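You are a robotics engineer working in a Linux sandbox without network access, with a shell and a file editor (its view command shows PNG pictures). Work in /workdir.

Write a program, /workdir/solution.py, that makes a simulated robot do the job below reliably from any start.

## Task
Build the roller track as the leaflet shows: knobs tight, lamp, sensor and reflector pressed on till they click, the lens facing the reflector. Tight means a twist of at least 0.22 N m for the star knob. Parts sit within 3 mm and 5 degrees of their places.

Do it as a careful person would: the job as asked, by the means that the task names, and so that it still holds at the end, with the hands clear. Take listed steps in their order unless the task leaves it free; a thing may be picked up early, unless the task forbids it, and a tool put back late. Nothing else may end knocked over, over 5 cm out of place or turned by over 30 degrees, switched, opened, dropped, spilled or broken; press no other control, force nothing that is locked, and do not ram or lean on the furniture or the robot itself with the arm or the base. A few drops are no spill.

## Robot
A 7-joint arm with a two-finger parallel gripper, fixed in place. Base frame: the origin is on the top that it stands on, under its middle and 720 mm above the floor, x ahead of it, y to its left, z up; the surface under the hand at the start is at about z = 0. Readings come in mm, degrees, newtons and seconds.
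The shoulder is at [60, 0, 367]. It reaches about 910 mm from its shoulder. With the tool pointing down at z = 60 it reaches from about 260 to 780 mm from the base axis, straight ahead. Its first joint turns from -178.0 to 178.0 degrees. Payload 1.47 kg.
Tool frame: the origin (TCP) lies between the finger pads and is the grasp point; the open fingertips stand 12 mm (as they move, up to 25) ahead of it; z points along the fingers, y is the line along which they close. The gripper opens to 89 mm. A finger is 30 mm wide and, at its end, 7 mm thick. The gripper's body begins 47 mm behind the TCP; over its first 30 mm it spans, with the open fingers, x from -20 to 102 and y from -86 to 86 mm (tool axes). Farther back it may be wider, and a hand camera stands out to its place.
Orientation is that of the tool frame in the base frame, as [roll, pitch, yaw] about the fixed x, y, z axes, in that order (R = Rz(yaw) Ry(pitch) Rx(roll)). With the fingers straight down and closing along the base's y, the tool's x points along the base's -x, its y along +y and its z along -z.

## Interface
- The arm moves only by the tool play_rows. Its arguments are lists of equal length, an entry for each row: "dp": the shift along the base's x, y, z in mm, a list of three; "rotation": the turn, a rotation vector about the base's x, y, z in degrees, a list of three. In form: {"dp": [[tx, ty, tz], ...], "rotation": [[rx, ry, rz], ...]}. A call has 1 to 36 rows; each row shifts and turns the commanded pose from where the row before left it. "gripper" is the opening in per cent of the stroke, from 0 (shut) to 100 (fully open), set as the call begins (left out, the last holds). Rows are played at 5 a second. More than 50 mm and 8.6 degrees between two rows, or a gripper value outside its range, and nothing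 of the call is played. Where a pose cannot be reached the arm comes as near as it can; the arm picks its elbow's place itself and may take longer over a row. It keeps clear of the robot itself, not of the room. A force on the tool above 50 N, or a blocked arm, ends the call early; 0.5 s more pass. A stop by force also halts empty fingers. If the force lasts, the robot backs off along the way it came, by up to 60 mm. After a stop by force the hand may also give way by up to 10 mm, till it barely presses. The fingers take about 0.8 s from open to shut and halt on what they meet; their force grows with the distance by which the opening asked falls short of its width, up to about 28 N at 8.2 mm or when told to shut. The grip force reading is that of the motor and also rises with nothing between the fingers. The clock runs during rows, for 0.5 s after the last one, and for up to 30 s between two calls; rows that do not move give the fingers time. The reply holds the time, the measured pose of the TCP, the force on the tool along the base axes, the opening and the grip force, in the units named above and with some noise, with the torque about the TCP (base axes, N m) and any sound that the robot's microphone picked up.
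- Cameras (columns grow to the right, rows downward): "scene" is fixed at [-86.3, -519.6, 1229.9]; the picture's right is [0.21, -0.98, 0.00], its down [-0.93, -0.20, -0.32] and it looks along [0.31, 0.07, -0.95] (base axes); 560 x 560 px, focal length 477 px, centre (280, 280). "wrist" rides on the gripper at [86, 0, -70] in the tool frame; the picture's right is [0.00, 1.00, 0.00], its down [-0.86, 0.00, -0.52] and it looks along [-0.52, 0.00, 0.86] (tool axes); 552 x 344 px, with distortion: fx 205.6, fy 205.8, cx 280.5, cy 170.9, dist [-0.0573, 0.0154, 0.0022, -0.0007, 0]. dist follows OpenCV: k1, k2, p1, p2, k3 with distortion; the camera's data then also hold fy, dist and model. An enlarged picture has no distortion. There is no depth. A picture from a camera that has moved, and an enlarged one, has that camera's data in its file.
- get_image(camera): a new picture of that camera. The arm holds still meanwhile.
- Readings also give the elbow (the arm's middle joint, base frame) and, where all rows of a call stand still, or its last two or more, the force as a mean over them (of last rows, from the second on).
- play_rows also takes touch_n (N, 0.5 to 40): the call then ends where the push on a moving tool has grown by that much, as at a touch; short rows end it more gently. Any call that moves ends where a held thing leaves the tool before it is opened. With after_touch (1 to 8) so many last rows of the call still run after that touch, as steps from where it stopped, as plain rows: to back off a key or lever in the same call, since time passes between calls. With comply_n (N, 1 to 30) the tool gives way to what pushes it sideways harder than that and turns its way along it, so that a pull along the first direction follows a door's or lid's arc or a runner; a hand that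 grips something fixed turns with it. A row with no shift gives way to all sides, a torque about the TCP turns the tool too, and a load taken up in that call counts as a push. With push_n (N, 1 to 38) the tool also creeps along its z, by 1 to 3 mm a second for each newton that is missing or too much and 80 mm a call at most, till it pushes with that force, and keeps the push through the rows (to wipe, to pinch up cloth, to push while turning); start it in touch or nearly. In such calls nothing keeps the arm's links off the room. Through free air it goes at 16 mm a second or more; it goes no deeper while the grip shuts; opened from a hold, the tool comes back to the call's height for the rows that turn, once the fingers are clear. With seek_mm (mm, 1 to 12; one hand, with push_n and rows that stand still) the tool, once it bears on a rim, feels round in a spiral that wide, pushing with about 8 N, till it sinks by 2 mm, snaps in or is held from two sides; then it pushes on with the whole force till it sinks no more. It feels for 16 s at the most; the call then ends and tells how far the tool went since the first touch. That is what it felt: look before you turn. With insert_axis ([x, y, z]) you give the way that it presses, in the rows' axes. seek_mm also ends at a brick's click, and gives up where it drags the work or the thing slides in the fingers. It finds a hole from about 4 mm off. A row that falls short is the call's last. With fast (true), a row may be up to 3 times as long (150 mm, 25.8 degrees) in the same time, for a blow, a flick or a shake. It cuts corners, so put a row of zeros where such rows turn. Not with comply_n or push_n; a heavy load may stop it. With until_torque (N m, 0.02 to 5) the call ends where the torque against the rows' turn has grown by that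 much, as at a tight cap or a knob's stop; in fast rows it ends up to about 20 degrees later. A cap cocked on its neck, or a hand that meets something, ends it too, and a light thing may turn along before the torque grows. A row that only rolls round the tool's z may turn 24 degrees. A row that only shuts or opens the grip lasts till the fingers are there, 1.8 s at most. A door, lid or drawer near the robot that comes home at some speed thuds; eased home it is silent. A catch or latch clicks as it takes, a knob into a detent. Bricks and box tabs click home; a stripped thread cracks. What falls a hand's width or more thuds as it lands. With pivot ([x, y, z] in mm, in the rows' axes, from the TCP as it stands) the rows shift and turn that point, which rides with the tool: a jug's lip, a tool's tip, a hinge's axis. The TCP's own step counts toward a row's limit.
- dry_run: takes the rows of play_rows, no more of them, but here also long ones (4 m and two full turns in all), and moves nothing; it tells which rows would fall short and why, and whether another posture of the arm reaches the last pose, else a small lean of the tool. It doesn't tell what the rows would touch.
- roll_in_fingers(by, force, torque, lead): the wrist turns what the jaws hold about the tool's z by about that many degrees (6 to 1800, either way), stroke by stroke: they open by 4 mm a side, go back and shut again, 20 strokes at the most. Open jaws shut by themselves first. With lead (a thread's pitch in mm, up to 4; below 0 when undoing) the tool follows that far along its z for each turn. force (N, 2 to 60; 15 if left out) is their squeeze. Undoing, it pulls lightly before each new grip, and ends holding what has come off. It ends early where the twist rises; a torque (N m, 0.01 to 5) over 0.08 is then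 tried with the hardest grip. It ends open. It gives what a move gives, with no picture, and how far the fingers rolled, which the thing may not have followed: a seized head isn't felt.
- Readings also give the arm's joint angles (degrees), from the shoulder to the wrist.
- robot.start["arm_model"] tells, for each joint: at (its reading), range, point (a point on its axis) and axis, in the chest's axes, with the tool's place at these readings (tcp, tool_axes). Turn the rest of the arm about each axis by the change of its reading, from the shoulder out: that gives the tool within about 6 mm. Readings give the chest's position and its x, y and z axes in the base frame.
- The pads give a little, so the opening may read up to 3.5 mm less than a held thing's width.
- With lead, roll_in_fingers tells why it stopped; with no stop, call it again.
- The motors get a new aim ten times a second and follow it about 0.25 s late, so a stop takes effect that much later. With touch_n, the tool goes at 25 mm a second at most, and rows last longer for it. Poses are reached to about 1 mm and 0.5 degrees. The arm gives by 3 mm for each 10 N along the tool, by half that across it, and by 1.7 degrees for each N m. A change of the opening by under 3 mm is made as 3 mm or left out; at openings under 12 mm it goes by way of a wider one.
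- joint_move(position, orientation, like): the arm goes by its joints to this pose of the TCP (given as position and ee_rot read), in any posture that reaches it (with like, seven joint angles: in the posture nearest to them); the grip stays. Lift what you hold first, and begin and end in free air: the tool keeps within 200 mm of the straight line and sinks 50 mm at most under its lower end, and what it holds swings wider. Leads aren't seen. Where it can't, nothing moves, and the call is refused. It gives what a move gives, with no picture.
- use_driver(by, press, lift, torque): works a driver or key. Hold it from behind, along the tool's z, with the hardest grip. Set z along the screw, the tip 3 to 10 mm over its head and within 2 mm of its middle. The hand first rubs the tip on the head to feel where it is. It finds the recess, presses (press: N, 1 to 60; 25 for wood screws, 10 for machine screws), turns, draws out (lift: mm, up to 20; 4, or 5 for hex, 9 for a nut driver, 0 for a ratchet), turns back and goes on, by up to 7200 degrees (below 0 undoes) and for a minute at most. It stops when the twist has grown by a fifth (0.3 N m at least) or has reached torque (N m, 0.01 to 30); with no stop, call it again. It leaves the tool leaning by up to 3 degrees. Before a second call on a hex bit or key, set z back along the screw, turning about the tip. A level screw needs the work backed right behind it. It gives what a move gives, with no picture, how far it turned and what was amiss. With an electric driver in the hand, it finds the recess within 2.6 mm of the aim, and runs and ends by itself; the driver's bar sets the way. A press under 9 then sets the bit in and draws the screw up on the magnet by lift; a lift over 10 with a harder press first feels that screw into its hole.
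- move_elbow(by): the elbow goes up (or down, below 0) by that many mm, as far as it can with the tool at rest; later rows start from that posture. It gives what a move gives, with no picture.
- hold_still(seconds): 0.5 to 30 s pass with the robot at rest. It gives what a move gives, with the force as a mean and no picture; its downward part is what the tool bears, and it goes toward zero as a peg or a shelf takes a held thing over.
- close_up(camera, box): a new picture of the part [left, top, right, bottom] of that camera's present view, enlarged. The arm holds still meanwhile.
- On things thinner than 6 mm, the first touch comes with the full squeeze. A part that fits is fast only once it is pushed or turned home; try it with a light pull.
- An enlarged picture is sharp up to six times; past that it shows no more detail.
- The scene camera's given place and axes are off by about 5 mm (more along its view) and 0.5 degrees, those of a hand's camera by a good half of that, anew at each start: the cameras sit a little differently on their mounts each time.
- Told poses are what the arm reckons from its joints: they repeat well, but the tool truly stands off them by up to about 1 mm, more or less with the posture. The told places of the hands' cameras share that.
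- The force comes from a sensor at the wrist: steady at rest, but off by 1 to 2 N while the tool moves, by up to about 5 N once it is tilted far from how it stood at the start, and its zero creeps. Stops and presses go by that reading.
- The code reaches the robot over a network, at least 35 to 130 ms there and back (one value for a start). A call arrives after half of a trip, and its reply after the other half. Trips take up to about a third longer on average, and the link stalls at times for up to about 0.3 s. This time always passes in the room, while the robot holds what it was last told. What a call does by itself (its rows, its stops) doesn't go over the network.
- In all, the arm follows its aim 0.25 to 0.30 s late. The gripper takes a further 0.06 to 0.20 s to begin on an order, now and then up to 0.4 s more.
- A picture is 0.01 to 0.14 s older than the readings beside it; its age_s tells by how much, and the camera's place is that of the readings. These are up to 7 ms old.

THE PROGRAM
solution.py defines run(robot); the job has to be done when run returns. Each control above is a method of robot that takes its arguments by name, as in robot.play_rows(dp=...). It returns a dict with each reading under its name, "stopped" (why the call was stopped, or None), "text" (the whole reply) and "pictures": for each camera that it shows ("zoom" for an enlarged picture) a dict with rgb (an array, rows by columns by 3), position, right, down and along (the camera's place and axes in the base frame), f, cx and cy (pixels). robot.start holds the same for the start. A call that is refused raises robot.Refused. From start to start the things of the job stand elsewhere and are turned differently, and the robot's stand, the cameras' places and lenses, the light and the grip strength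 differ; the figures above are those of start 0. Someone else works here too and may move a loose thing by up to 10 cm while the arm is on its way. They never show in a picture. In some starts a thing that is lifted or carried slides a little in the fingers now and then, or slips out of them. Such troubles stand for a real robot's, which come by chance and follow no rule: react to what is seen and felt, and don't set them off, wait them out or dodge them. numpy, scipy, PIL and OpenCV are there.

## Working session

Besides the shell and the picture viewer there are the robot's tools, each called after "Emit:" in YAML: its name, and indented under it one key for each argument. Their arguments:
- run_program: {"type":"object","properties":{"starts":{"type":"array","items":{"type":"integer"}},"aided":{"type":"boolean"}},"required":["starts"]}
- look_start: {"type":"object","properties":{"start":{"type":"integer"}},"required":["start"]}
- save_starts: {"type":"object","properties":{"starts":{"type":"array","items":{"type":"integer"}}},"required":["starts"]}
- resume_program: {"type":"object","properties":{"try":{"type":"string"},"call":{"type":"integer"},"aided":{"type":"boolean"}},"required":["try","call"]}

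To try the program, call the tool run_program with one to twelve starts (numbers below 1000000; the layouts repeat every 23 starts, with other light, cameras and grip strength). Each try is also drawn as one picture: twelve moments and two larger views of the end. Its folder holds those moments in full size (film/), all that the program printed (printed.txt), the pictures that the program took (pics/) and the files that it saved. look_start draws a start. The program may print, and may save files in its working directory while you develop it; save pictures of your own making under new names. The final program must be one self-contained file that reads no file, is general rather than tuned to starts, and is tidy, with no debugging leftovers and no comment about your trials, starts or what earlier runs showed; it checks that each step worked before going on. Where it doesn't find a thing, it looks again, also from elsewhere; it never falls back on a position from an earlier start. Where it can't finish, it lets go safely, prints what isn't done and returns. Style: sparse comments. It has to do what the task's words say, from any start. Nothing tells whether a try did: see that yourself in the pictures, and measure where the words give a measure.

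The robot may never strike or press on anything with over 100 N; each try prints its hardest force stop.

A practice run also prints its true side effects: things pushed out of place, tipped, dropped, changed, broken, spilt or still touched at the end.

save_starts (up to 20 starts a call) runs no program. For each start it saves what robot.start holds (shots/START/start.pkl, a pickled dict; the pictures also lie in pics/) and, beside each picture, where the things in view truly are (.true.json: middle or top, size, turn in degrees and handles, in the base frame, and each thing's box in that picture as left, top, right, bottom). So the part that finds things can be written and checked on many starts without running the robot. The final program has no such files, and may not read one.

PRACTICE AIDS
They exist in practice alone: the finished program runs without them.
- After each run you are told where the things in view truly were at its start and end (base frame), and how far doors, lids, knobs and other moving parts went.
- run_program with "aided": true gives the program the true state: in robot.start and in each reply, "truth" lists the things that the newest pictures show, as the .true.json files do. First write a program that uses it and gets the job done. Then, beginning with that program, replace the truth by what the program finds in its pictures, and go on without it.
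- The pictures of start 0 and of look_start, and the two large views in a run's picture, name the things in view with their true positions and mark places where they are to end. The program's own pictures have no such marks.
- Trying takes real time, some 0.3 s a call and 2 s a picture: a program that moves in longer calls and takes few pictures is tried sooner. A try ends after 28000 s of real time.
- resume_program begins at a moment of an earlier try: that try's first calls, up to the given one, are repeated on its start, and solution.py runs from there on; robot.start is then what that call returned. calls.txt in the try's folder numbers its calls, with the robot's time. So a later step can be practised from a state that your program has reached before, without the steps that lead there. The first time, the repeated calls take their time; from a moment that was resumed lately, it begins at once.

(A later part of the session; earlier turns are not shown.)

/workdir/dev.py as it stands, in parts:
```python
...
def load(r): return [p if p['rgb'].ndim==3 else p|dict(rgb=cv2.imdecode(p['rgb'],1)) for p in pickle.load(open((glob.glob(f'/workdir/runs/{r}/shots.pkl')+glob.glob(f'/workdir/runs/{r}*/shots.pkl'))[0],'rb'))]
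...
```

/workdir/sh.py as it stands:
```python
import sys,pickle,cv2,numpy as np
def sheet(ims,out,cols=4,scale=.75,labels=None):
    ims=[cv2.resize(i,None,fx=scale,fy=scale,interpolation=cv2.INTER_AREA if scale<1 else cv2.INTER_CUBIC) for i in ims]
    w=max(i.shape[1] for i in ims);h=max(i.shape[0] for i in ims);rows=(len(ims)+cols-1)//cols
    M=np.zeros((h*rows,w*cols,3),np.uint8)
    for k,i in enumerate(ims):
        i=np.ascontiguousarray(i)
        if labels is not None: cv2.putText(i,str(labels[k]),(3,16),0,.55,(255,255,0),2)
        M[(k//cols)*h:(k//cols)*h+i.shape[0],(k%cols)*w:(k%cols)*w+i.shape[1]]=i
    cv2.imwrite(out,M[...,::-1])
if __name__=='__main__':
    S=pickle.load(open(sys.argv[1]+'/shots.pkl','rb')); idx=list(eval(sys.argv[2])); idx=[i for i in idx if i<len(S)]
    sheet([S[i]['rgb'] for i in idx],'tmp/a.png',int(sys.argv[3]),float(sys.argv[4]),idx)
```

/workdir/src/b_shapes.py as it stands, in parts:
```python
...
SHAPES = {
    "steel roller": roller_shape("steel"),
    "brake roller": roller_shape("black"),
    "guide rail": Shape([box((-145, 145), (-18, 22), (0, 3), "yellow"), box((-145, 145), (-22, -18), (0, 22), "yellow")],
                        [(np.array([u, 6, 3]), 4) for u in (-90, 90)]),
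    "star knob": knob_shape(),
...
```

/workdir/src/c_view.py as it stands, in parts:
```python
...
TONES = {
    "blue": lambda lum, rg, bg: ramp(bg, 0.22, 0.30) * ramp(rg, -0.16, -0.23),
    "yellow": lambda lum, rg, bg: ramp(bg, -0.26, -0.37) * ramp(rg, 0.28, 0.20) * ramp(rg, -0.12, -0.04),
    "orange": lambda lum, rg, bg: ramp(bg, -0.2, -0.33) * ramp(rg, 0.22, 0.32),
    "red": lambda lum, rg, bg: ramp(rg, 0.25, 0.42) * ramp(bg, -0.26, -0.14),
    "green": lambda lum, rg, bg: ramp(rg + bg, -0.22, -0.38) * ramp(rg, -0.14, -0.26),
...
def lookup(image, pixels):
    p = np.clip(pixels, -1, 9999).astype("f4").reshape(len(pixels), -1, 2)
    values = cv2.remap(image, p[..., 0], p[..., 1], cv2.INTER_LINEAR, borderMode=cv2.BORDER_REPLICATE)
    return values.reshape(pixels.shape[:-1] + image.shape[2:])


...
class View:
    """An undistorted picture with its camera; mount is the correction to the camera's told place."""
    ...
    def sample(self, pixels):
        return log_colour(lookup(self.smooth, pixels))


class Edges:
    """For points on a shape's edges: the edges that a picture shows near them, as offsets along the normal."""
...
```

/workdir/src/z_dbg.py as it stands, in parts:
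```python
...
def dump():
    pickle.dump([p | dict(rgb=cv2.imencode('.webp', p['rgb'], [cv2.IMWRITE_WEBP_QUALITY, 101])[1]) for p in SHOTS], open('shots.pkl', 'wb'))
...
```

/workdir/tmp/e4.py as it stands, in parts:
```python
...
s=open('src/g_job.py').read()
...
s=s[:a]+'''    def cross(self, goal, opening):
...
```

View /workdir/tmp/a.png

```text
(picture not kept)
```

```bash
cd /workdir; cat src/b_shapes.py; cat src/c_view.py
```

```text
# ---------------------------------------------------------------- the things and the hand

TOP = 52.0
SLOTS = 52.0 * (np.arange(6) - 2.5)
STUDS = [(u, v) for v in (86, -86) for u in (-90, 90)]
PEG_U, PIN_U, SOCKET_U, SIDE_V = 168.0, 200.0, -170.0, 86.0


def post(radius, low, high, at=(0, 0, 0), axis=2):
    return lathe([(radius * 1.03, low), (radius * 1.03, high)], at=at, axis=axis, sides=12)


def frame_shapes():
    """The frame as seen and as bumped into: x runs toward the end stop, y toward the lamp's side."""
    seen = [box((186, 214), (-58, 58), (22, TOP), "blue"), box((-188, -168), (-58, 58), (12, 32), "blue")]
    bulk = list(seen)
    for s in (1, -1):
        wall, flange = sorted((s * 58, s * 70.3)), sorted((s * 70.3, s * 104))
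        seen += [box((-190, 214), flange, (TOP - 4, TOP), "blue"), box((-190, 214), wall, (0, TOP - 12), "blue")]
        for a, b in zip([-190, *(SLOTS + 4.7)], [*(SLOTS - 4.7), 214]):
            ridge = (a + 3 * (a > -190), b - 3 * (b < 214))
            seen.append(Solid(np.vstack([corners((a, b), wall, (TOP - 12, TOP - 3)), corners(ridge, wall, [TOP])]), "blue"))
        peg = np.vstack([corners((-5, 5), (-5, 5), (0, 12)), corners((-3.3, 3.3), (-3.3, 3.3), [15])])
        seen += [Solid(peg + [PEG_U, s * SIDE_V, TOP]),
                 lathe([(4, 0), (4, 22), (2.2, 26)], at=(PIN_U, s * 32, TOP), sides=16)]
        bulk += [box((-190, 214), wall, (0, TOP)), box((-190, 214), flange, (TOP - 4, TOP)),
                 box((-190, 214), sorted((s * 70, s * 97)), (0, 4)),
                 post(7, 0, 15, (PEG_U, s * SIDE_V, TOP)), post(4, 0, 26, (PIN_U, s * 32, TOP))]
    seen += [lathe([(3, 0), (3, 14.5), (2, 16)], at=(u, v, TOP), sides=16) for u, v in STUDS]
    seen.append(lathe([(8, 0), (8, 9), (6, 12)], at=(SOCKET_U, SIDE_V, TOP), creases=False))
    bulk += [post(3, 0, 16, (u, v, TOP)) for u, v in STUDS] + [post(8, 0, 12, (SOCKET_U, SIDE_V, TOP))]
    return Shape(seen), Shape(bulk)


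def roller_shape(tone):
    caps = [lathe([(12, end * 54.9), (12, end * 55.6)], "cap", axis=0) for end in (1, -1) if tone == "steel"]
    return Shape([lathe([(13.3, -54.9), (15, -53.3), (15, 53.3), (13.3, 54.9)], tone, axis=0, sides=32, creases=False),
                  lathe([(3.2, -67), (4, -66.2), (4, 66.2), (3.2, 67)], "steel", axis=0, sides=16, creases=False), *caps])


def knob_shape():
    solids = [lathe([(8, 0), (8, 22)], "black", creases=False)]
    for lobe in range(6):
        t = np.radians(np.linspace(-30, 30, 7) + 60 * lobe)
        r = 14.8 + 1.95 * np.cos(6 * t)
        rings = [np.c_[np.r_[0, (r - b) * np.cos(t)], np.r_[0, (r - b) * np.sin(t)], np.full(8, h)]
                 for b, h in ((0.7, 22), (0, 23), (0, 33.5), (1.1, 35))]
        solids.append(Solid(np.vstack(rings), "black", creases=False))
    return Shape(solids, contour_only=True)


def lamp_shape():
    t = np.radians(np.linspace(0, 84, 7))
    dome = [(15.6, 16.4), *zip(15.6 * np.cos(t), 37 + 15.7 * np.sin(t))]
    return Shape([lathe([(16.2, 0), (16.2, 16.4)], "black", creases=False), lathe(dome, "orange", creases=False)])


FRAME, FRAME_BULK = frame_shapes()
FRAME_SPACE = Shape([box((-165, 183), (-55, 55), (0, TOP)), box((-190, 214), (-104, 104), (TOP, 200))])
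ROLLER_BULK = Shape([post(15, -55, 55, axis=0), post(4, -67, 67, axis=0)])
SHAPES = {
    "steel roller": roller_shape("steel"),
    "brake roller": roller_shape("black"),
    "guide rail": Shape([box((-145, 145), (-18, 22), (0, 3), "yellow"), box((-145, 145), (-22, -18), (0, 22), "yellow")],
                        [(np.array([u, 6, 3]), 4) for u in (-90, 90)]),
    "star knob": knob_shape(),
    "end stop": Shape([box((-49.9, 49.9), (-11.9, 11.9), (0, 45), "red")], [(np.array([u, 0, 45]), 4.85) for u in (-32, 32)]),
    "reflector": Shape([box((-11, 11), (-12.5, 12.5), (0, 17), "white"), box((-11, 11), (-12.5, 12.5), (17, 21.5), "white", 1),
                        box((-15, 15), (-4.5, 4.5), (21.5, 54), "white", 1), box((-12, 12), (3, 5.3), (26, 51), "red")]),
    "light sensor": Shape([box((-11, 11), (-11, 11), (0, 17), "green"), box((-11, 11), (-11, 11), (17, 50), "green", 1.4),
                           lathe([(7.5, 11), (7.5, 18.6), (6.5, 19.6)], "black", (0, 0, 38), 1, creases=False),
                           lathe([(4, -11), (4, -16)], "steel", (0, 0, 29), 1, 16, creases=False)]),
    "signal lamp": lamp_shape(),
}
BULKS = {
    "steel roller": ROLLER_BULK,
    "brake roller": ROLLER_BULK,
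    "guide rail": SHAPES["guide rail"],
    "star knob": Shape([post(8, 0, 22), post(16.5, 22, 35)]),
    "end stop": SHAPES["end stop"],
    "reflector": Shape([box((-11, 11), (-12.5, 12.5), (0, 21.5)), box((-15, 15), (-4.5, 5.3), (21.5, 54))]),
    "light sensor": Shape([box((-11, 11), (-11, 11), (0, 50)), box((-8, 8), (-16, 21), (25, 46))]),
    "signal lamp": Shape([post(16, 0, 16), post(15.5, 16, 52)]),
}

LEAFLET = Shape([Solid([(x, y, z) for x in (-210, 210) for y, z in ((0, 0), (135, 265), (138, 264), (4, 0))], "white")])
LEAFLET_BULK = Shape([Solid([(x, y, z) for x in (-215, 215) for y, z in ((-4, 0), (131, 268), (140, 268), (197, 0))])])
WALL = Shape([box((-1100, 1100), (195, 250), (0, 1200))])
TRAY = Shape([box((-134, 134), (-95, 95), (0, 6), "wood")])
TRAY_BULK = Shape(TRAY.solids + [box((x - 5, x + 5), (y - 19, y + 19), (6, 13))
                                 for x in (-120, -36, 36, 120) for y in (-62, 0, 62)])
STAND = Shape([box((-140, 140), (-128, 224), (68, 100)), post(118, 0, 68, (0, 40, 0)), post(62, 100, 440, (60, 0, 0)),
               post(40, 100, 1200, (-105, 165, 0))])
STROKE = 89
CAMERA = (86, 0, -70)


def tip_depth(width):
    """How far the fingertips stand ahead of the TCP at an opening."""
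    return np.sqrt(55 ** 2 - (width / 2 - 9) ** 2) - 30


def finger_solids(width, grow=0.0):
    h, tip, solids = width / 2, tip_depth(width), []
    for s in (1, -1):
        for half, outline in ((15, [(0, 0), (7, 0), (7, -17), (0, -17)]),
                              (15, [(0, -17), (11, -17), (11, -39), (0, -39)]),
                              (17, [(0, -39), (15, -39), (29, -57), (32, -70), (0, -70)]),
                              (8, [(20, -57), (30, -57), (42, -74), (42, -88), (20, -100)])):
            solids.append(Solid([(x, s * (h + y + (grow if y else -grow)), tip + z + grow * (z > -50))
                                 for x in (-half - grow, half + grow) for y, z in outline]))
    return solids


PALM = Solid(np.vstack([corners((-23, 23), (-51, 51), [-47]), corners((-37, 37), (-50, 50), (-110, -150))]))
HAND_SOLIDS = [PALM, box((-58, -30), (-19, 19), (-122, -68)), box((70, 108), (-18, 18), (-100, -57)),
               Solid(np.vstack([corners([30], (-8, 8), (-122, -102)), corners([80], (-8, 8), (-98, -78))])),
               post(45, -250, -150)]


@functools.lru_cache(maxsize=None)
def finger_shape(width):
    return Shape(finger_solids(width, 1.2) + [PALM])


def under_fingers(T, width, half):
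    """A body from the fingertips down to the table, drawn out to both sides like a wall."""
    tips = [put(T, corners((-half, half), (s * (width / 2 + 1), s * (width / 2 + 7)), [tip_depth(width)])) for s in (1, -1)]
    return Shape([Solid(np.vstack([tip, tip * [1, 1, 0] - 20 * Z])) for tip in tips]), np.eye(4)


def skin(solids, spacing):
    """Points on the solids' corners and edges, and across their larger faces."""
    points = []
    for s in solids:
        pairs = [(a, b) for a, b in itertools.combinations(s.vertices, 2)
                 if np.abs(s.planes[:, :3] @ (a + b) / 2 + s.planes[:, 3]).min() < 1e-3]
        points += [np.linspace(a, b, int(norm(b - a) / spacing) + 2) for a, b in pairs]
    points = np.vstack(points)
    return points[np.unique(np.round(points / (0.6 * spacing)), axis=0, return_index=True)[1]]


@functools.lru_cache(maxsize=None)
def hand_points(width, fine=True):
    solids = finger_solids(width)
    tips, rest = solids[0::4] + solids[1::4], solids[2::4] + solids[3::4] + HAND_SOLIDS
    return np.vstack([skin(tips, 5 if fine else 14), skin(rest, 14 if fine else 28)])


@functools.lru_cache(maxsize=None)
def part_points(kind, fine=False):
    return skin(SHAPES[kind].solids, 4) if fine else skin(BULKS[kind].solids, 10)
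# ---------------------------------------------------------------- pictures and pose fitting

def ramp(x, zero, one):
    return np.clip((x - zero) / (one - zero), 0, 1)


def grey(rg, bg):
    return ramp(bg - rg, 0.08, 0.16) * ramp(bg - rg, 0.52, 0.42) * ramp(np.abs(bg + rg), 0.22, 0.14)


# How well a colour suits each name, from its brightness and its red and blue against green, all relative to the table.
TONES = {
    "blue": lambda lum, rg, bg: ramp(bg, 0.22, 0.30) * ramp(rg, -0.16, -0.23),
    "yellow": lambda lum, rg, bg: ramp(bg, -0.26, -0.37) * ramp(rg, 0.28, 0.20) * ramp(rg, -0.12, -0.04),
    "orange": lambda lum, rg, bg: ramp(bg, -0.2, -0.33) * ramp(rg, 0.22, 0.32),
    "red": lambda lum, rg, bg: ramp(rg, 0.25, 0.42) * ramp(bg, -0.26, -0.14),
    "green": lambda lum, rg, bg: ramp(rg + bg, -0.22, -0.38) * ramp(rg, -0.14, -0.26),
    "black": lambda lum, rg, bg: np.maximum(grey(rg, bg) * ramp(lum, -0.05, -0.25),
                                            ramp(lum, -1.0, -1.3) * ramp(np.abs(rg) + np.abs(bg), 0.5, 0.35)),
    "cap": lambda lum, rg, bg: grey(rg, bg) * ramp(lum, 0.1, -0.15),
    "steel": lambda lum, rg, bg: grey(rg, bg) * ramp(lum, -0.5, -0.2),
    "white": lambda lum, rg, bg: grey(rg, bg) * ramp(lum, -0.6, -0.3),
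    "wood": lambda lum, rg, bg: ramp(bg - rg, -0.11, -0.19) * ramp(bg - rg, -0.55, -0.45) * ramp(np.abs(bg + rg), 0.24, 0.17),
    "table": lambda lum, rg, bg: ramp(np.abs(bg - rg + 0.02), 0.15, 0.10) * ramp(np.abs(bg + rg), 0.14, 0.09),
}


def lookup(image, pixels):
    p = np.clip(pixels, -1, 9999).astype("f4").reshape(len(pixels), -1, 2)
    values = cv2.remap(image, p[..., 0], p[..., 1], cv2.INTER_LINEAR, borderMode=cv2.BORDER_REPLICATE)
    return values.reshape(pixels.shape[:-1] + image.shape[2:])


def log_colour(rgb):
    """Brightness and two colour differences, all as logarithms."""
    return np.log(rgb + 10) @ np.array([[1 / 3, 1, 0], [1 / 3, -1, -1], [1 / 3, 0, 1]], "f4")


class View:
    """An undistorted picture with its camera; mount is the correction to the camera's told place."""

    def __init__(self, picture, mount=None, tool=None, width=None):
        self.rgb = picture["rgb"]
        self.smooth = cv2.GaussianBlur(self.rgb.astype("f4"), (0, 0), 0.8)
        self.f = picture["f"]
        self.middle = np.array([picture["cx"], picture["cy"]]) - 0.5
        self.size = np.array(self.rgb.shape[1::-1])
        u, _, vt = np.linalg.svd(np.array([picture[k] for k in ("right", "down", "along")], float).T)
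        self.told = pose(picture["position"], u @ vt)
        self.mount = np.eye(4) if mount is None else mount
        self.tool, self.width = tool, width
        self.table = np.zeros(3)
        self.tones = {}

    @property
    def T(self):
        return self.told @ self.mount

    @property
    def eye(self):
        return self.T[:3, 3]

    def project(self, points):
        c = put(inv(self.T), points)
        return self.middle + self.f * c[..., :2] / np.maximum(c[..., 2:], 1e-3)

    def rays(self, pixels):
        xy = (np.asarray(pixels, float) - self.middle) / self.f
        return np.concatenate([xy, np.ones_like(xy[..., :1])], -1) @ self.T[:3, :3].T

    def on_level(self, pixels, z):
        rays = self.rays(pixels)
        return self.eye + rays * ((z - self.eye[2]) / np.minimum(rays[..., 2:], -1e-3))

    def inside(self, pixels, margin=0):
        return np.all((pixels >= margin) & (pixels <= self.size - 1 - margin), -1)

    def shows(self, points, margin=0):
        return self.inside(self.project(points), margin) & (put(inv(self.T), points)[..., 2] > 25)

    def depth(self, rays, blockers):
        """The multiple of each ray at which it meets the hand or one of the blockers."""
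        result = np.full(len(rays), np.inf)
        hand = [] if self.tool is None else [(finger_shape(self.width), self.tool)]
        for shape, T in [*blockers, *hand]:
            result = np.minimum(result, shape.entry(put(inv(T), self.eye), rays @ T[:3, :3]))
        return result

    def hidden(self, points, blockers):
        rays = points - self.eye
        return self.depth(rays, blockers) < 1 - 1.5 / norm(rays)

    def veils(self, pieces):
        """Blockers right before the lens that cover the pieces, and a little round them."""
        grown = [put(T, s.vertices + 4 * np.sign(s.vertices - s.centre)) for s, T in pieces]
        return [(Solid(self.eye + 0.1 * (points - self.eye)), np.eye(4)) for points in grown]

    def clear_of(self, blockers):
        """A coarse picture that is 1 where neither the hand nor a blocker shows."""
        grid = np.dstack(np.meshgrid(*[np.arange(0, n + 5, 6) for n in self.size]))
        free = np.isinf(self.depth(self.rays(grid.reshape(-1, 2)), blockers)).reshape(grid.shape[:2])
        return cv2.erode(free.astype("f4"), np.ones((2, 2)))

    def tone(self, names, pixels):
        if names not in self.tones:
            colour = np.moveaxis(log_colour(self.smooth) - self.table.astype("f4"), -1, 0)
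            self.tones[names] = np.max([TONES[name](*colour) for name in names.split()], 0)
        return lookup(self.tones[names], pixels)

    def sample(self, pixels):
        return log_colour(lookup(self.smooth, pixels))


class Edges:
    """For points on a shape's edges: the edges that a picture shows near them, as offsets along the normal."""

    def __init__(self, view, shape, T, reach, blockers=(), spacing=7, pick=None):
        self.view = view
        eye = put(inv(T), view.eye)
        depth = max(norm(eye - shape.centre), 60)
        points, along, side, length, tone, contour = shape.outline(eye, spacing * depth / view.f)
        world = put(T, points)
        keep = view.shows(world, 3)
        if pick is not None:
            keep &= pick(points, tone, contour)
        keep[keep] = ~view.hidden(world[keep], blockers)
        self.count = int(keep.sum())
        if self.count < 6:
            self.count = 0
            return
        self.points, self.tone, self.contour, world = points[keep], tone[keep], contour[keep], world[keep]
        self.start = view.project(world)
        tangent = view.project(world + 0.1 * along[keep] @ T[:3, :3].T) - self.start
        self.weight = np.minimum(norm(tangent) * 10 * length[keep] / spacing, 1.5)
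        tangent = unit(tangent)
        self.normal = tangent[:, ::-1] * [1, -1]
        outward = view.project(world + 0.1 * side[keep] @ T[:3, :3].T) - self.start
        self.normal *= np.where(np.sum(self.normal * outward, 1) < 0, -1, 1)[:, None]
        self.scale = view.f / put(inv(view.T), world)[:, 2]
        half = int(np.clip(reach * np.median(self.scale), 4, 70)) + 3
        steps = np.arange(-half, half + 1.0)
        line = self.start[:, None] + steps[:, None] * self.normal[:, None]
        rgb = np.mean([lookup(view.smooth, line + k * tangent[:, None]) for k in (-2, 0, 2)], 0)
        profile = log_colour(rgb)
        change = norm(rgb[:, 2:] - rgb[:, :-2])
        before, here, after = change[:, :-2], change[:, 1:-1], change[:, 2:]
        contrast = norm((profile[:, 3:-1] - profile[:, 1:-3]) * [1, 1.5, 1.5])
        strength = contrast ** 2 / (contrast ** 2 + 0.07 ** 2) * ((here >= before) & (here > after))
        strength *= view.inside(line[:, 2:-2], 1) * self.likeness(profile)
        offset = steps[2:-2] + 0.5 * (before - after) / np.minimum(before - 2 * here + after, -1e-6)
        best = np.argsort(-strength, 1)[:, :6]
        self.strength = np.take_along_axis(strength, best, 1)
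        self.offset = np.where(self.strength > 0, np.take_along_axis(offset, best, 1), 0)

    def likeness(self, profile):
        """On the contour and round a roller's cap, favours steps from the thing's own colour to another."""
        result = np.full((self.count, profile.shape[1] - 4), 0.6)
        for tone in set(self.tone) & set(TONES):
            rows = (self.tone == tone) & (self.contour | (tone == "cap"))
            if not rows.any():
                continue
            own = np.pad(TONES[tone](*np.moveaxis(profile[rows] - self.view.table, -1, 0)), ((0, 0), (1, 1)), "edge")
            brighter = profile[rows, 4:, 0] - profile[rows, :-4, 0]
            if tone == "cap":
                result[rows] = 0.02 + 3 * own[:, :-6] * ramp(brighter, 0.03, 0.15)
            elif tone == "steel":  # its rim mirrors the surroundings
                span = int(5 * np.median(self.scale)) + 1
                inward = cv2.dilate(own, np.ones((1, span)), anchor=(span - 1, 0))
                result[rows] = 0.1 + 1.9 * inward[:, :-6] * (1 - 0.9 * own[:, 5:-1])
            else:
                step = own[:, :-6] * (1 - 0.75 * own[:, 6:])
                if tone == "black":  # it takes on the hue of bright things nearby
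                    step = np.maximum(step, 0.7 * ramp(brighter, 0.2, 0.5) * ramp(profile[rows, :-4, 0] - self.view.table[0], -0.2, -0.5))
                result[rows] = 0.1 + 0.9 * step
        return result

    def moved(self, T):
        return np.sum((self.view.project(put(T, self.points)) - self.start) * self.normal, 1)

    def pull(self, T, blur):
        """How far each point is from its likeliest edge (px), and how sure that is."""
        gap = self.offset - self.moved(T)[:, None]
        sigma = np.maximum(blur * self.scale, 0.9)
        odds = self.strength * np.exp(-0.5 * (gap / sigma[:, None]) ** 2)
        total = odds.sum(1)
        return (odds * gap).sum(1) / (total + 1e-9), total / (total + 0.15) * self.weight, sigma

    def support(self, T, within=0.5):
        gap = self.offset - self.moved(T)[:, None]
        slack = np.maximum(within * self.scale, 1.2)[:, None]
        mirrored = (2.5 * self.scale * (self.tone == "steel"))[:, None]
        near = (gap < slack) & (gap > -slack - mirrored) & (self.strength > 0.12)
        return np.sum(near.any(1) * self.weight), self.weight.sum()


def refine(edges_of, pose_of, x, spread, reach, rounds=3):
    """Fits the parameters x, each held to zero by its spread; pose_of(x) gives the pose and sets any camera correction."""
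    x, spread = np.array(x, float), np.array(spread, float)
    free = np.flatnonzero(spread > 0)
    blurs = np.geomspace(reach / 2, 0.25, rounds * 4).reshape(rounds, 4)
    sets, H = [], np.diag(1 / spread[free] ** 2)
    for row in blurs:
        sets = [e for e in edges_of(pose_of(x), max(2.5 * row[0], 2)) if e.count]
        if not sets:
            break
        for blur in row:
            T = pose_of(x)
            gap, sure, sigma = (np.concatenate(c) for c in zip(*[e.pull(T, blur) for e in sets]))
            base = np.concatenate([e.moved(T) for e in sets])
            J = np.empty((len(base), len(free)))
            for column, k in enumerate(free):
                T = pose_of(x + 0.01 * (np.arange(len(x)) == k))
                J[:, column] = (np.concatenate([e.moved(T) for e in sets]) - base) / 0.01
            weighted = J.T * (sure / sigma ** 2)
            H = weighted @ J + np.diag(1 / spread[free] ** 2)
            x[free] += np.linalg.solve(H, weighted @ gap - x[free] / spread[free] ** 2)
    T = pose_of(x)
    found, total = np.sum([e.support(T) for e in sets] + [(0, 1e-6)], 0)
    return x, found / total, total


def fit(views, shape, T, spread, reach, blockers=(), about=None, rounds=3):
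    """Refines a pose. The spreads are along and about the axes of the pose 'about' (default: level, at the shape's middle)."""
    about = pose(put(T, shape.centre)) if about is None else about
    rest = inv(about) @ T

    def pose_of(x):
        return about @ twist(x) @ rest

    def edges_of(now, within):
        return [Edges(v, shape, now, within, blockers) for v in views]

    x, quality, amount = refine(edges_of, pose_of, np.zeros(6), spread, reach, rounds)
    return pose_of(x), quality, amount


def agreement(views, shape, T, blockers=()):
    """How far the shape's visible pieces have their own colours in the pictures; small pieces count too."""
    grid = np.dstack(np.meshgrid(*[np.linspace(0, 1, 36)] * 2)).reshape(-1, 2)
    tones = np.array([s.tone for s in shape.solids], object)
    sums = {tone: np.array([0, 1e-6]) for tone in tones if tone}
    for view in views:
        pixels = view.project(put(T, shape.vertices))
        low, high = np.clip(pixels.min(0), 0, view.size - 1), np.clip(pixels.max(0), 0, view.size - 1)
        pixels = low + grid * (high - low)
        rays = view.rays(pixels)
        depths = np.array([s.entry(put(inv(T), view.eye), rays @ T[:3, :3]) for s in shape.solids])
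        seen = depths.min(0) < view.depth(rays, blockers)
        for tone in sums:
            own = seen & (tones[depths.argmin(0)] == tone)
            if own.any():
                sums[tone] += np.array([view.tone(tone, pixels[own]).sum(), own.sum()]) * np.prod(high - low)
    hits, area = np.transpose(list(sums.values()))
    return np.average(hits / area, weights=area ** 0.35)
```

```bash
cd /workdir; cat dev.py; cat src/a_geo.py | sed -n 1,221p
```

```text
import glob,pickle,numpy as np,cv2
from sh import sheet
np.set_printoptions(precision=2,suppress=True,linewidth=170)
def source(): return '\n\n'.join(open(f).read() for f in sorted(glob.glob('/workdir/src/*.py')))
def load(r): return [p if p['rgb'].ndim==3 else p|dict(rgb=cv2.imdecode(p['rgb'],1)) for p in pickle.load(open((glob.glob(f'/workdir/runs/{r}/shots.pkl')+glob.glob(f'/workdir/runs/{r}*/shots.pkl'))[0],'rb'))]
for f in sorted(glob.glob('/workdir/src/*.py')): exec(compile(open(f).read(),f,'exec'))
def draw(v,items,k=1,blockers=()):
    im=cv2.resize(v.rgb,None,fx=k,fy=k,interpolation=cv2.INTER_CUBIC).copy()
    for shape,T in items:
        eye=put(inv(T),v.eye); P,_,_,_,_,con=shape.outline(eye,5*norm(eye-shape.centre)/v.f/k); P=put(T,P)
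        ok=~v.hidden(P,blockers)&(put(inv(v.T),P)[:,2]>20); uv=(v.project(P[ok])+.5)*k-.5
        for (a,b),c in zip(uv,con[ok]):
            if 0<=a<im.shape[1] and 0<=b<im.shape[0]: cv2.circle(im,(int(a*16),int(b*16)),12,(0,255,0) if c else (255,0,255),-1,cv2.LINE_AA,4)
    return im
from truth import TRUTH, frame_of
def views_of(r):
    out=[]
    for p in load(r):
        v=View(p,p.get('mount'),p['tool'],p['width']); v.table=p.get('table',np.zeros(3)); out.append(v)
    return out
def true_pose(n,x,y,z,yaw):
    if 'roller' in n: return flat(x,y,z,yaw+90)
    if n=='light sensor': return flat(x,y,0,yaw)@pose((0,-2.5,0))
    return flat(x,y,0,yaw)
def crop(v,items,centre,half=90,size=300,blockers=()):
    s=v.f/norm(v.eye-centre); k=size/(2*half*s); c=(v.project(centre)+.5)*k-.5
    im=draw(v,items,k,blockers); return cv2.getRectSubPix(im,(size,size),(float(c[0]),float(c[1])))
class Lazy:
    def __init__(self,run): self.S=pickle.load(open(f'/workdir/runs/{run}/shots.pkl','rb'))
    def __getitem__(self,k):
        if isinstance(k,slice): return [self[i] for i in range(*k.indices(len(self.S)))]
        p=self.S[k]; v=View(p|dict(rgb=cv2.imdecode(p['rgb'],1)),p['mount'],p['tool'],p['width']); v.table=p['table']; return v
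"""Builds the roller track: finds the parts with the hand camera and fits them in the leaflet's order."""
import collections
import contextlib
import functools
import itertools

import cv2
import numpy as np
from scipy import ndimage
from scipy.spatial import ConvexHull
from scipy.spatial.transform import Rotation

X, Y, Z = np.eye(3)


# ---------------------------------------------------------------- geometry (mm, degrees)

def turn(axis, degrees):
    x, y, z = axis
    c, s = np.cos(np.radians(degrees)), np.sin(np.radians(degrees))
    k = 1 - c
    return np.array([[c + x * x * k, x * y * k - z * s, x * z * k + y * s],
                     [y * x * k + z * s, c + y * y * k, y * z * k - x * s],
                     [z * x * k - y * s, z * y * k + x * s, c + z * z * k]])


def pose(p=(0, 0, 0), R=None):
    T = np.eye(4)
    T[:3, 3] = p
    if R is not None:
        T[:3, :3] = R
    return T


def flat(x, y, z=0.0, yaw=0.0):
    return pose((x, y, z), turn(Z, yaw))


def twist(v):
    return pose(v[:3], Rotation.from_rotvec(v[3:], degrees=True).as_matrix())


def rotvec(R):
    return Rotation.from_matrix(R[:3, :3]).as_rotvec(degrees=True)


def untwist(T):
    return np.r_[T[:3, 3], rotvec(T)]


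def inv(T):
    return pose(-T[:3, :3].T @ T[:3, 3], T[:3, :3].T)


def put(T, points):
    return np.asarray(points, float) @ T[:3, :3].T + T[:3, 3]


def shifted(T, by):
    return pose(T[:3, 3] + by, T[:3, :3])


def unrolled(T, up):
    """A pose rolled about its x axis till its z axis points up as far as it can."""
    x = T[:3, 0]
    y = unit(np.cross(up, x))
    return pose(T[:3, 3], np.c_[x, y, np.cross(x, y)])


def norm(v):
    return np.sqrt(np.einsum("...i,...i", v, v))


def unit(v):
    v = np.asarray(v, float)
    return v / (norm(v)[..., None] + 1e-12)


def wrap(degrees, period=360):
    return (degrees + period / 2) % period - period / 2


def heading(v):
    return np.degrees(np.arctan2(v[1], v[0]))


def angle(a, b):
    return np.degrees(np.arccos(np.clip(unit(a) @ unit(b), -1, 1)))


def passes(body, eye, rays):
    """Which rays pass through the sphere round a body."""
    to_centre = body.centre - eye
    return (to_centre @ to_centre - body.radius ** 2) * np.einsum("ij,ij->i", rays, rays) < (rays @ to_centre) ** 2


class Solid:
    """A convex piece of a thing, with its colour's name."""

    def __init__(self, points, tone=None, creases=True):
        hull = ConvexHull(points)
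        self.tone = tone
        self.vertices = hull.points[hull.vertices]
        self.planes, face = np.unique(np.round(hull.equations, 6), axis=0, return_inverse=True)
        self.centre = self.vertices.mean(0)
        self.radius = norm(self.vertices - self.centre).max()
        rows = [(*np.delete(hull.simplices[i], k), face[i], face[j])
                for i, near in enumerate(hull.neighbors) for k, j in enumerate(near)
                if j > i and face[i] != face[j]]
        a, b, left, right = np.array(rows).T
        self.ends = np.stack([hull.points[a], hull.points[b]], 1)
        self.sides = np.stack([self.planes[left], self.planes[right]], 1)
        self.sharp = (np.sum(self.sides[:, 0, :3] * self.sides[:, 1, :3], 1) < 0.85) & creases

    def entry(self, eye, rays):
        """The multiple of each ray at which it enters the solid; infinite where it misses."""
        result = np.full(len(rays), np.inf)
        near = passes(self, eye, rays)
        if near.any():
            slope = rays[near] @ self.planes[:, :3].T
            t = -(self.planes[:, :3] @ eye + self.planes[:, 3]) / np.where(slope == 0, 1e-12, slope)
            first = np.where(slope < 0, t, -np.inf).max(1)
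            last = np.where(slope >= 0, t, np.inf).min(1)
            result[near] = np.where((first < last) & (last > 0), first, np.inf)
        return result


def corners(x, y, z):
    return np.array(list(itertools.product(x, y, z)), float)


def box(x, y, z, tone=None, bevel=0.0):
    if not bevel:
        return Solid(corners(x, y, z), tone)
    full = np.array([x, y, z], float)
    inset = full + [bevel, -bevel]
    return Solid(np.vstack([corners(*np.where(np.arange(3)[:, None] == k, full, inset)) for k in range(3)]),
                 tone, creases=False)


def lathe(profile, tone=None, at=(0, 0, 0), axis=2, sides=24, creases=True):
    t = np.arange(sides) * 2 * np.pi / sides
    points = np.vstack([np.c_[r * np.cos(t), r * np.sin(t), np.full(sides, h)] for r, h in profile])
    return Solid(np.roll(points, axis + 1, 1) + at, tone, creases)


class Shape:
    """Solids, and rims of holes as (centre, radius) in faces that look up."""

    def __init__(self, solids, holes=(), contour_only=False):
        self.solids, self.holes, self.contour_only = solids, holes, contour_only
        self.vertices = np.vstack([s.vertices for s in solids])
        self.boxes = np.array([[s.vertices.min(0) for s in solids], [s.vertices.max(0) for s in solids]])
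        self.centre = (self.vertices.min(0) + self.vertices.max(0)) / 2
        self.radius = norm(self.vertices - self.centre).max()

    def entry(self, eye, rays):
        result = np.full(len(rays), np.inf)
        near = passes(self, eye, rays)
        if near.any():
            result[near] = np.min([s.entry(eye, rays[near]) for s in self.solids], 0)
        return result

    def gap(self, points, limit):
        """About how far each point is outside the shape, up to a limit."""
        result, columns = np.full(len(points), float(limit)), points.T.copy()
        low, high = self.boxes[0] - limit, self.boxes[1] + limit
        for k in np.flatnonzero(np.all((low < columns.max(1)) & (high > columns.min(1)), 1)):
            near = np.all((columns > low[k, :, None]) & (columns < high[k, :, None]), 0)
            if near.any():
                planes = self.solids[k].planes
                result[near] = np.minimum(result[near], (planes[:, :3] @ columns[:, near] + planes[:, 3:]).max(0))
        return result

    def outline(self, eye, spacing):
        """Points on the edges seen from eye: place, direction, outward side, length, tone, and whether on the contour."""
        rows = []
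        for s in self.solids:
            front = s.sides[..., :3] @ eye + s.sides[..., 3] > 0
            keep = (front[:, 0] != front[:, 1]) | (front.all(1) & s.sharp)
            rows.append((s.ends[keep], s.sides[keep, :, :3].sum(1), np.tile(s.centre, (keep.sum(), 1)), ~front[keep].all(1),
                         np.full(keep.sum(), s.tone, object)))
        for centre, radius in self.holes:
            t = np.arange(13) * np.pi / 6
            ring = centre + radius * 1.035 * np.c_[np.cos(t), np.sin(t), 0 * t]
            rows.append((np.stack([ring[:-1], ring[1:]], 1), np.tile(Z, (12, 1)), np.tile(centre, (12, 1)), np.zeros(12, bool),
                         np.full(12, None)))
        ends, out, inner, rim, tone = (np.concatenate(c) for c in zip(*rows))
        span = ends[:, 1] - ends[:, 0]
        count = np.maximum(1, np.round(norm(span) / spacing)).astype(int)
        k = np.repeat(np.arange(len(ends)), count)
        share = (np.arange(len(k)) - np.repeat(np.cumsum(count) - count, count) + 0.5) / count[k]
        points = ends[k, 0] + span[k] * share[:, None]
        side = unit(np.cross(span[k], points - eye))
        side *= np.where(np.sum(side * (points - inner[k]), 1) < 0, -1, 1)[:, None]
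        rays = points + 0.15 * np.where(rim[k, None], side, unit(out[k])) - eye
        hit = self.entry(eye, rays)
        seen = np.isinf(hit) if self.contour_only else hit > 1 - 0.6 / norm(rays)
        return tuple(a[seen] for a in (points, unit(span[k]), side, norm(span[k]) / count[k], tone[k], np.isinf(hit)))


def clearance(points, bodies, limit):
    """How far the points keep from the bodies, given as (shape, pose), up to a limit."""
    columns = points.T.copy()
    low, high = columns.min(1), columns.max(1)
    for bulk, T in bodies:
        centre = put(T, bulk.centre)
        if norm(np.maximum(np.maximum(low - centre, centre - high), 0)) < bulk.radius + limit:
            limit = min(limit, bulk.gap((T[:3, :3].T @ (columns - T[:3, 3:])).T, limit).min())
            if limit < -3:
                break
    return limit


def gaps(points, bodies, limit):
    """How far each point keeps from the bodies, up to a limit."""
    return np.min([bulk.gap(put(inv(T), points), limit) for bulk, T in bodies], 0)


def swept(points, direction, distances):
    return (points + np.multiply.outer(distances, direction)[:, None]).reshape(-1, 3)
```

```bash
cd /workdir; ls runs | tr '\n' ' '; cat > t49.py <<'E'
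from dev import *
import os
out=[]
for d in sorted(glob.glob('runs/0[2]*')):
    if not os.path.exists(d+'/shots.pkl'): continue
    try: S=pickle.load(open(d+'/shots.pkl','rb'))
    except Exception: continue
    last=None
    for k,p in enumerate(S):
        h=p.get('held')
        if h and p['rgb'].ndim<3:
            out.append((os.path.basename(d),k,last!=h[0],p))
        last=h[0] if h else None
pickle.dump(out,open('tmp/held.pkl','wb'))
import collections; print(collections.Counter((p['held'][0],f) for _,_,f,p in out))
E
OMP_NUM_THREADS=1 python3 t49.py; ls -la tmp/held.pkl
```

```text
002_start0 003_start7 004_start7 005_start7 006_start7 007_start0 007_start1 007_start10 007_start11 007_start2 007_start3 007_start4 007_start5 007_start6 007_start7 007_start8 007_start9 008_start7 009_start7 010_start10 010_start7 010_start8 010_start9 011_start3 012_start7 013_start7 014_start7 015_start0 015_start1 015_start2 016_start0 016_start4 017_start0 017_start2 017_start3 017_start4 017_start5 017_start6 018_start0 018_start5 018_start6 018_start7 018_start8 019_start0 020_start1 020_start10 020_start11 020_start2 020_start3 020_start4 020_start9 021_start11 022_start25 022_start28 022_start30 022_start32 023_start25 023_start28 023_start30 023_start32 024_start30 025_start12 025_start13 025_start14 025_start15 025_start16 025_start17 026_start18 026_start19 026_start20 026_start21 026_start22 027_start35 027_start37 027_start38 027_start39 027_start42 027_start45 028_start41 028_start43 028_start44 028_start46 028_start47 028_start48 028_start49 028_start58 029_start50 029_start51 029_start52 029_start53 029_start54 029_start55 029_start56 029_start57 029_start59 029_start63 Counter({('steel roller', False): 223, ('steel roller', True): 221, ('star knob', False): 190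, ('star knob', True): 186, ('guide rail', False): 154, ('guide rail', True): 136, ('signal lamp', False): 82, ('light sensor', False): 82, ('light sensor', True): 78, ('end stop', True): 55, ('end stop', False): 51, ('brake roller', True): 49, ('signal lamp', True): 49, ('brake roller', False): 47, ('reflector', True): 45, ('reflector', False): 43})
-rw-r--r-- 1 agent agent 296435823 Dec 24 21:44 tmp/held.pkl
```

```bash
cd /workdir; cat > t50.py <<'E'
from dev import *
H=[h for h in pickle.load(open('tmp/held.pkl','rb')) if h[3]['held'][0]=='signal lamp']
pickle.dump(H,open('tmp/lamps.pkl','wb'))
def mk(p):
    v=View(p|dict(rgb=cv2.imdecode(p['rgb'],1)),p['mount'],p['tool'],p['width']); v.table=p['table']; return v
for r,k,f,p in H:
    if (r[-2:],k) in (('53',89),('52',165),('63',88),('55',88),('50',134),('50',149),('53',102)) and r[:3]=='029':
        v=mk(p); T=p['tool']@p['held'][1]
        e=Edges(v,SHAPES['signal lamp'],T,3); j=np.argmax(e.start[:,1]); s=e.scale[j]
        print(r,k,'scale',s.round(1),'table',v.table)
        for d in (-8,-6,-4,-3,-2,-1,0,1,2,4):
            px=e.start[j]+d*s*e.normal[j]; c=v.sample(px[None])[0]-v.table
            print('   ',d,c,lookup(v.smooth,px[None])[0].round(), 'or %.2f red %.2f'%(TONES['orange'](*c),TONES['red'](*c)))
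E
OMP_NUM_THREADS=1 python3 t50.py
```

```text
029_start50 134 scale 6.6 table [ 4.67  0.11 -0.12]
    -8 [-0.98  0.43 -0.51] [60. 31. 12.] or 1.00 red 0.00
    -6 [-0.9   0.42 -0.35] [62. 33. 16.] or 1.00 red 0.00
    -4 [-0.76  0.34 -0.22] [65. 38. 24.] or 0.17 red 0.17
    -3 [-0.68  0.33 -0.23] [71. 42. 26.] or 0.26 red 0.11
    -2 [-0.28  0.08 -0.05] [87. 70. 57.] or 0.00 red 0.00
    -1 [-0.18  0.   -0.01] [90. 80. 68.] or 0.00 red 0.00
    0 [-0.16  0.01 -0.  ] [93. 81. 70.] or 0.00 red 0.00
    1 [-0.18  0.   -0.02] [90. 80. 68.] or 0.00 red 0.00
    2 [-0.17 -0.01 -0.03] [91. 81. 68.] or 0.00 red 0.00
    4 [-0.17  0.01 -0.02] [92. 81. 68.] or 0.00 red 0.00
029_start50 149 scale 5.2 table [ 4.67  0.11 -0.12]
    -8 [-1.02  0.42 -0.59] [59. 31. 10.] or 1.00 red 0.00
    -6 [-0.93  0.4  -0.24] [56. 30. 18.] or 0.34 red 0.12
    -4 [-0.78  0.34 -0.17] [63. 36. 25.] or 0.00 red 0.41
    -3 [-0.62  0.37 -0.15] [76. 43. 30.] or 0.00 red 0.65
    -2 [-0.48  0.34 -0.18] [88. 53. 36.] or 0.00 red 0.35
    -1 [-0.43  0.33 -0.15] [92. 56. 40.] or 0.00 red 0.41
    0 [-0.05  0.19 -0.08] [122.  88.  70.] or 0.00 red 0.00
    1 [-0.09  0.17 -0.2 ] [119.  88.  61.] or 0.00 red 0.00
    2 [-0.06  0.16 -0.24] [125.  93.  62.] or 0.00 red 0.00
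    4 [ 0.03  0.15 -0.25] [137. 104.  69.] or 0.00 red 0.00
029_start52 165 scale 6.1 table [ 4.77  0.16 -0.13]
    -8 [-0.8   0.46 -0.74] [96. 47. 14.] or 1.00 red 0.00
    -6 [-0.93  0.44 -0.69] [82. 40. 12.] or 1.00 red 0.00
    -4 [-0.84  0.38 -0.34] [76. 40. 21.] or 1.00 red 0.00
    -3 [-0.8   0.38 -0.29] [77. 41. 23.] or 0.69 red 0.00
    -2 [-0.77  0.29 -0.18] [72. 42. 28.] or 0.00 red 0.18
    -1 [-0.56  0.24 -0.09] [85. 54. 41.] or 0.00 red 0.00
    0 [-0.25  0.13 -0.06] [109.  79.  63.] or 0.00 red 0.00
    1 [ 0.03 -0.    0.01] [131. 110.  96.] or 0.00 red 0.00
    2 [ 0.04 -0.02 -0.  ] [132. 112.  97.] or 0.00 red 0.00
    4 [ 0.04 -0.   -0.02] [133. 112.  95.] or 0.00 red 0.00
029_start53 89 scale 5.7 table [ 4.7   0.15 -0.15]
    -8 [-0.79  0.48 -0.76] [92. 45. 12.] or 1.00 red 0.00
    -6 [-0.75  0.44 -0.42] [82. 41. 19.] or 1.00 red 0.00
    -4 [-0.65  0.4  -0.25] [84. 45. 26.] or 0.38 red 0.08
    -3 [-0.58  0.38 -0.23] [89. 49. 30.] or 0.21 red 0.20
    -2 [-0.51  0.33 -0.17] [91. 53. 35.] or 0.00 red 0.34
    -1 [-0.37  0.32 -0.13] [104.  61.  44.] or 0.00 red 0.42
    0 [0.   0.28 0.04] [142.  89.  78.] or 0.00 red 0.15
    1 [ 0.12  0.07 -0.03] [141. 112.  91.] or 0.00 red 0.00
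    2 [ 0.15  0.   -0.02] [139. 118.  98.] or 0.00 red 0.00
    4 [ 0.13  0.01 -0.03] [138. 116.  95.] or 0.00 red 0.00
029_start53 102 scale 5.4 table [ 4.7   0.15 -0.15]
    -8 [-0.76  0.54 -0.98] [108.  50.   9.] or 1.00 red 0.00
    -6 [-0.62  0.45 -0.37] [94. 47. 24.] or 1.00 red 0.00
    -4 [-0.5   0.29 -0.08] [86. 53. 39.] or 0.00 red 0.21
    -3 [-0.42  0.21 -0.01] [86. 58. 47.] or 0.00 red 0.00
    -2 [-0.23  0.12  0.05] [97. 72. 64.] or 0.00 red 0.00
    -1 [0.04 0.08 0.1 ] [124.  98.  91.] or 0.00 red 0.00
    0 [-0.14  0.01  0.03] [100.  84.  73.] or 0.00 red 0.00
    1 [-0.14 -0.    0.01] [100.  85.  73.] or 0.00 red 0.00
    2 [-0.12  0.01  0.02] [102.  86.  74.] or 0.00 red 0.00
    4 [-0.17  0.01  0.01] [98. 82. 70.] or 0.00 red 0.00
029_start55 88 scale 6.5 table [ 4.72  0.14 -0.17]
    -8 [-0.88  0.48 -0.75] [86. 41. 10.] or 1.00 red 0.00
    -6 [-0.96  0.45 -0.66] [74. 36. 10.] or 1.00 red 0.00
    -4 [-0.98  0.44 -0.61] [71. 35. 11.] or 1.00 red 0.00
    -3 [-0.9   0.42 -0.33] [68. 35. 17.] or 0.97 red 0.00
    -2 [-0.83  0.34 -0.12] [64. 36. 24.] or 0.00 red 0.55
    -1 [-0.77  0.29  0.07] [62. 36. 32.] or 0.00 red 0.26
    0 [-0.33  0.07  0.05] [87. 68. 59.] or 0.00 red 0.00
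    1 [-0.11  0.01 -0.03] [109.  92.  73.] or 0.00 red 0.00
    2 [-0.11  0.   -0.03] [108.  92.  73.] or 0.00 red 0.00
    4 [-0.1   0.02 -0.02] [110.  92.  75.] or 0.00 red 0.00
029_start63 88 scale 4.4 table [ 4.72  0.12 -0.13]
    -8 [-1.02  0.47 -0.45] [62. 30. 12.] or 1.00 red 0.00
    -6 [-0.84  0.34 -0.17] [63. 36. 24.] or 0.00 red 0.39
    -4 [-0.62  0.27 -0.11] [74. 47. 35.] or 0.00 red 0.14
    -3 [-0.47  0.24 -0.08] [86. 56. 44.] or 0.00 red 0.00
    -2 [-0.22  0.19 -0.03] [107.  76.  63.] or 0.00 red 0.00
    -1 [0.16 0.13 0.  ] [152. 115. 101.] or 0.00 red 0.00
    0 [ 0.47 -0.01  0.08] [186. 164. 156.] or 0.00 red 0.00
    1 [ 0.53 -0.09  0.11] [184. 177. 175.] or 0.00 red 0.00
    2 [ 0.52 -0.09  0.11] [183. 177. 174.] or 0.00 red 0.00
    4 [ 0.52 -0.09  0.11] [184. 178. 175.] or 0.00 red 0.00
```

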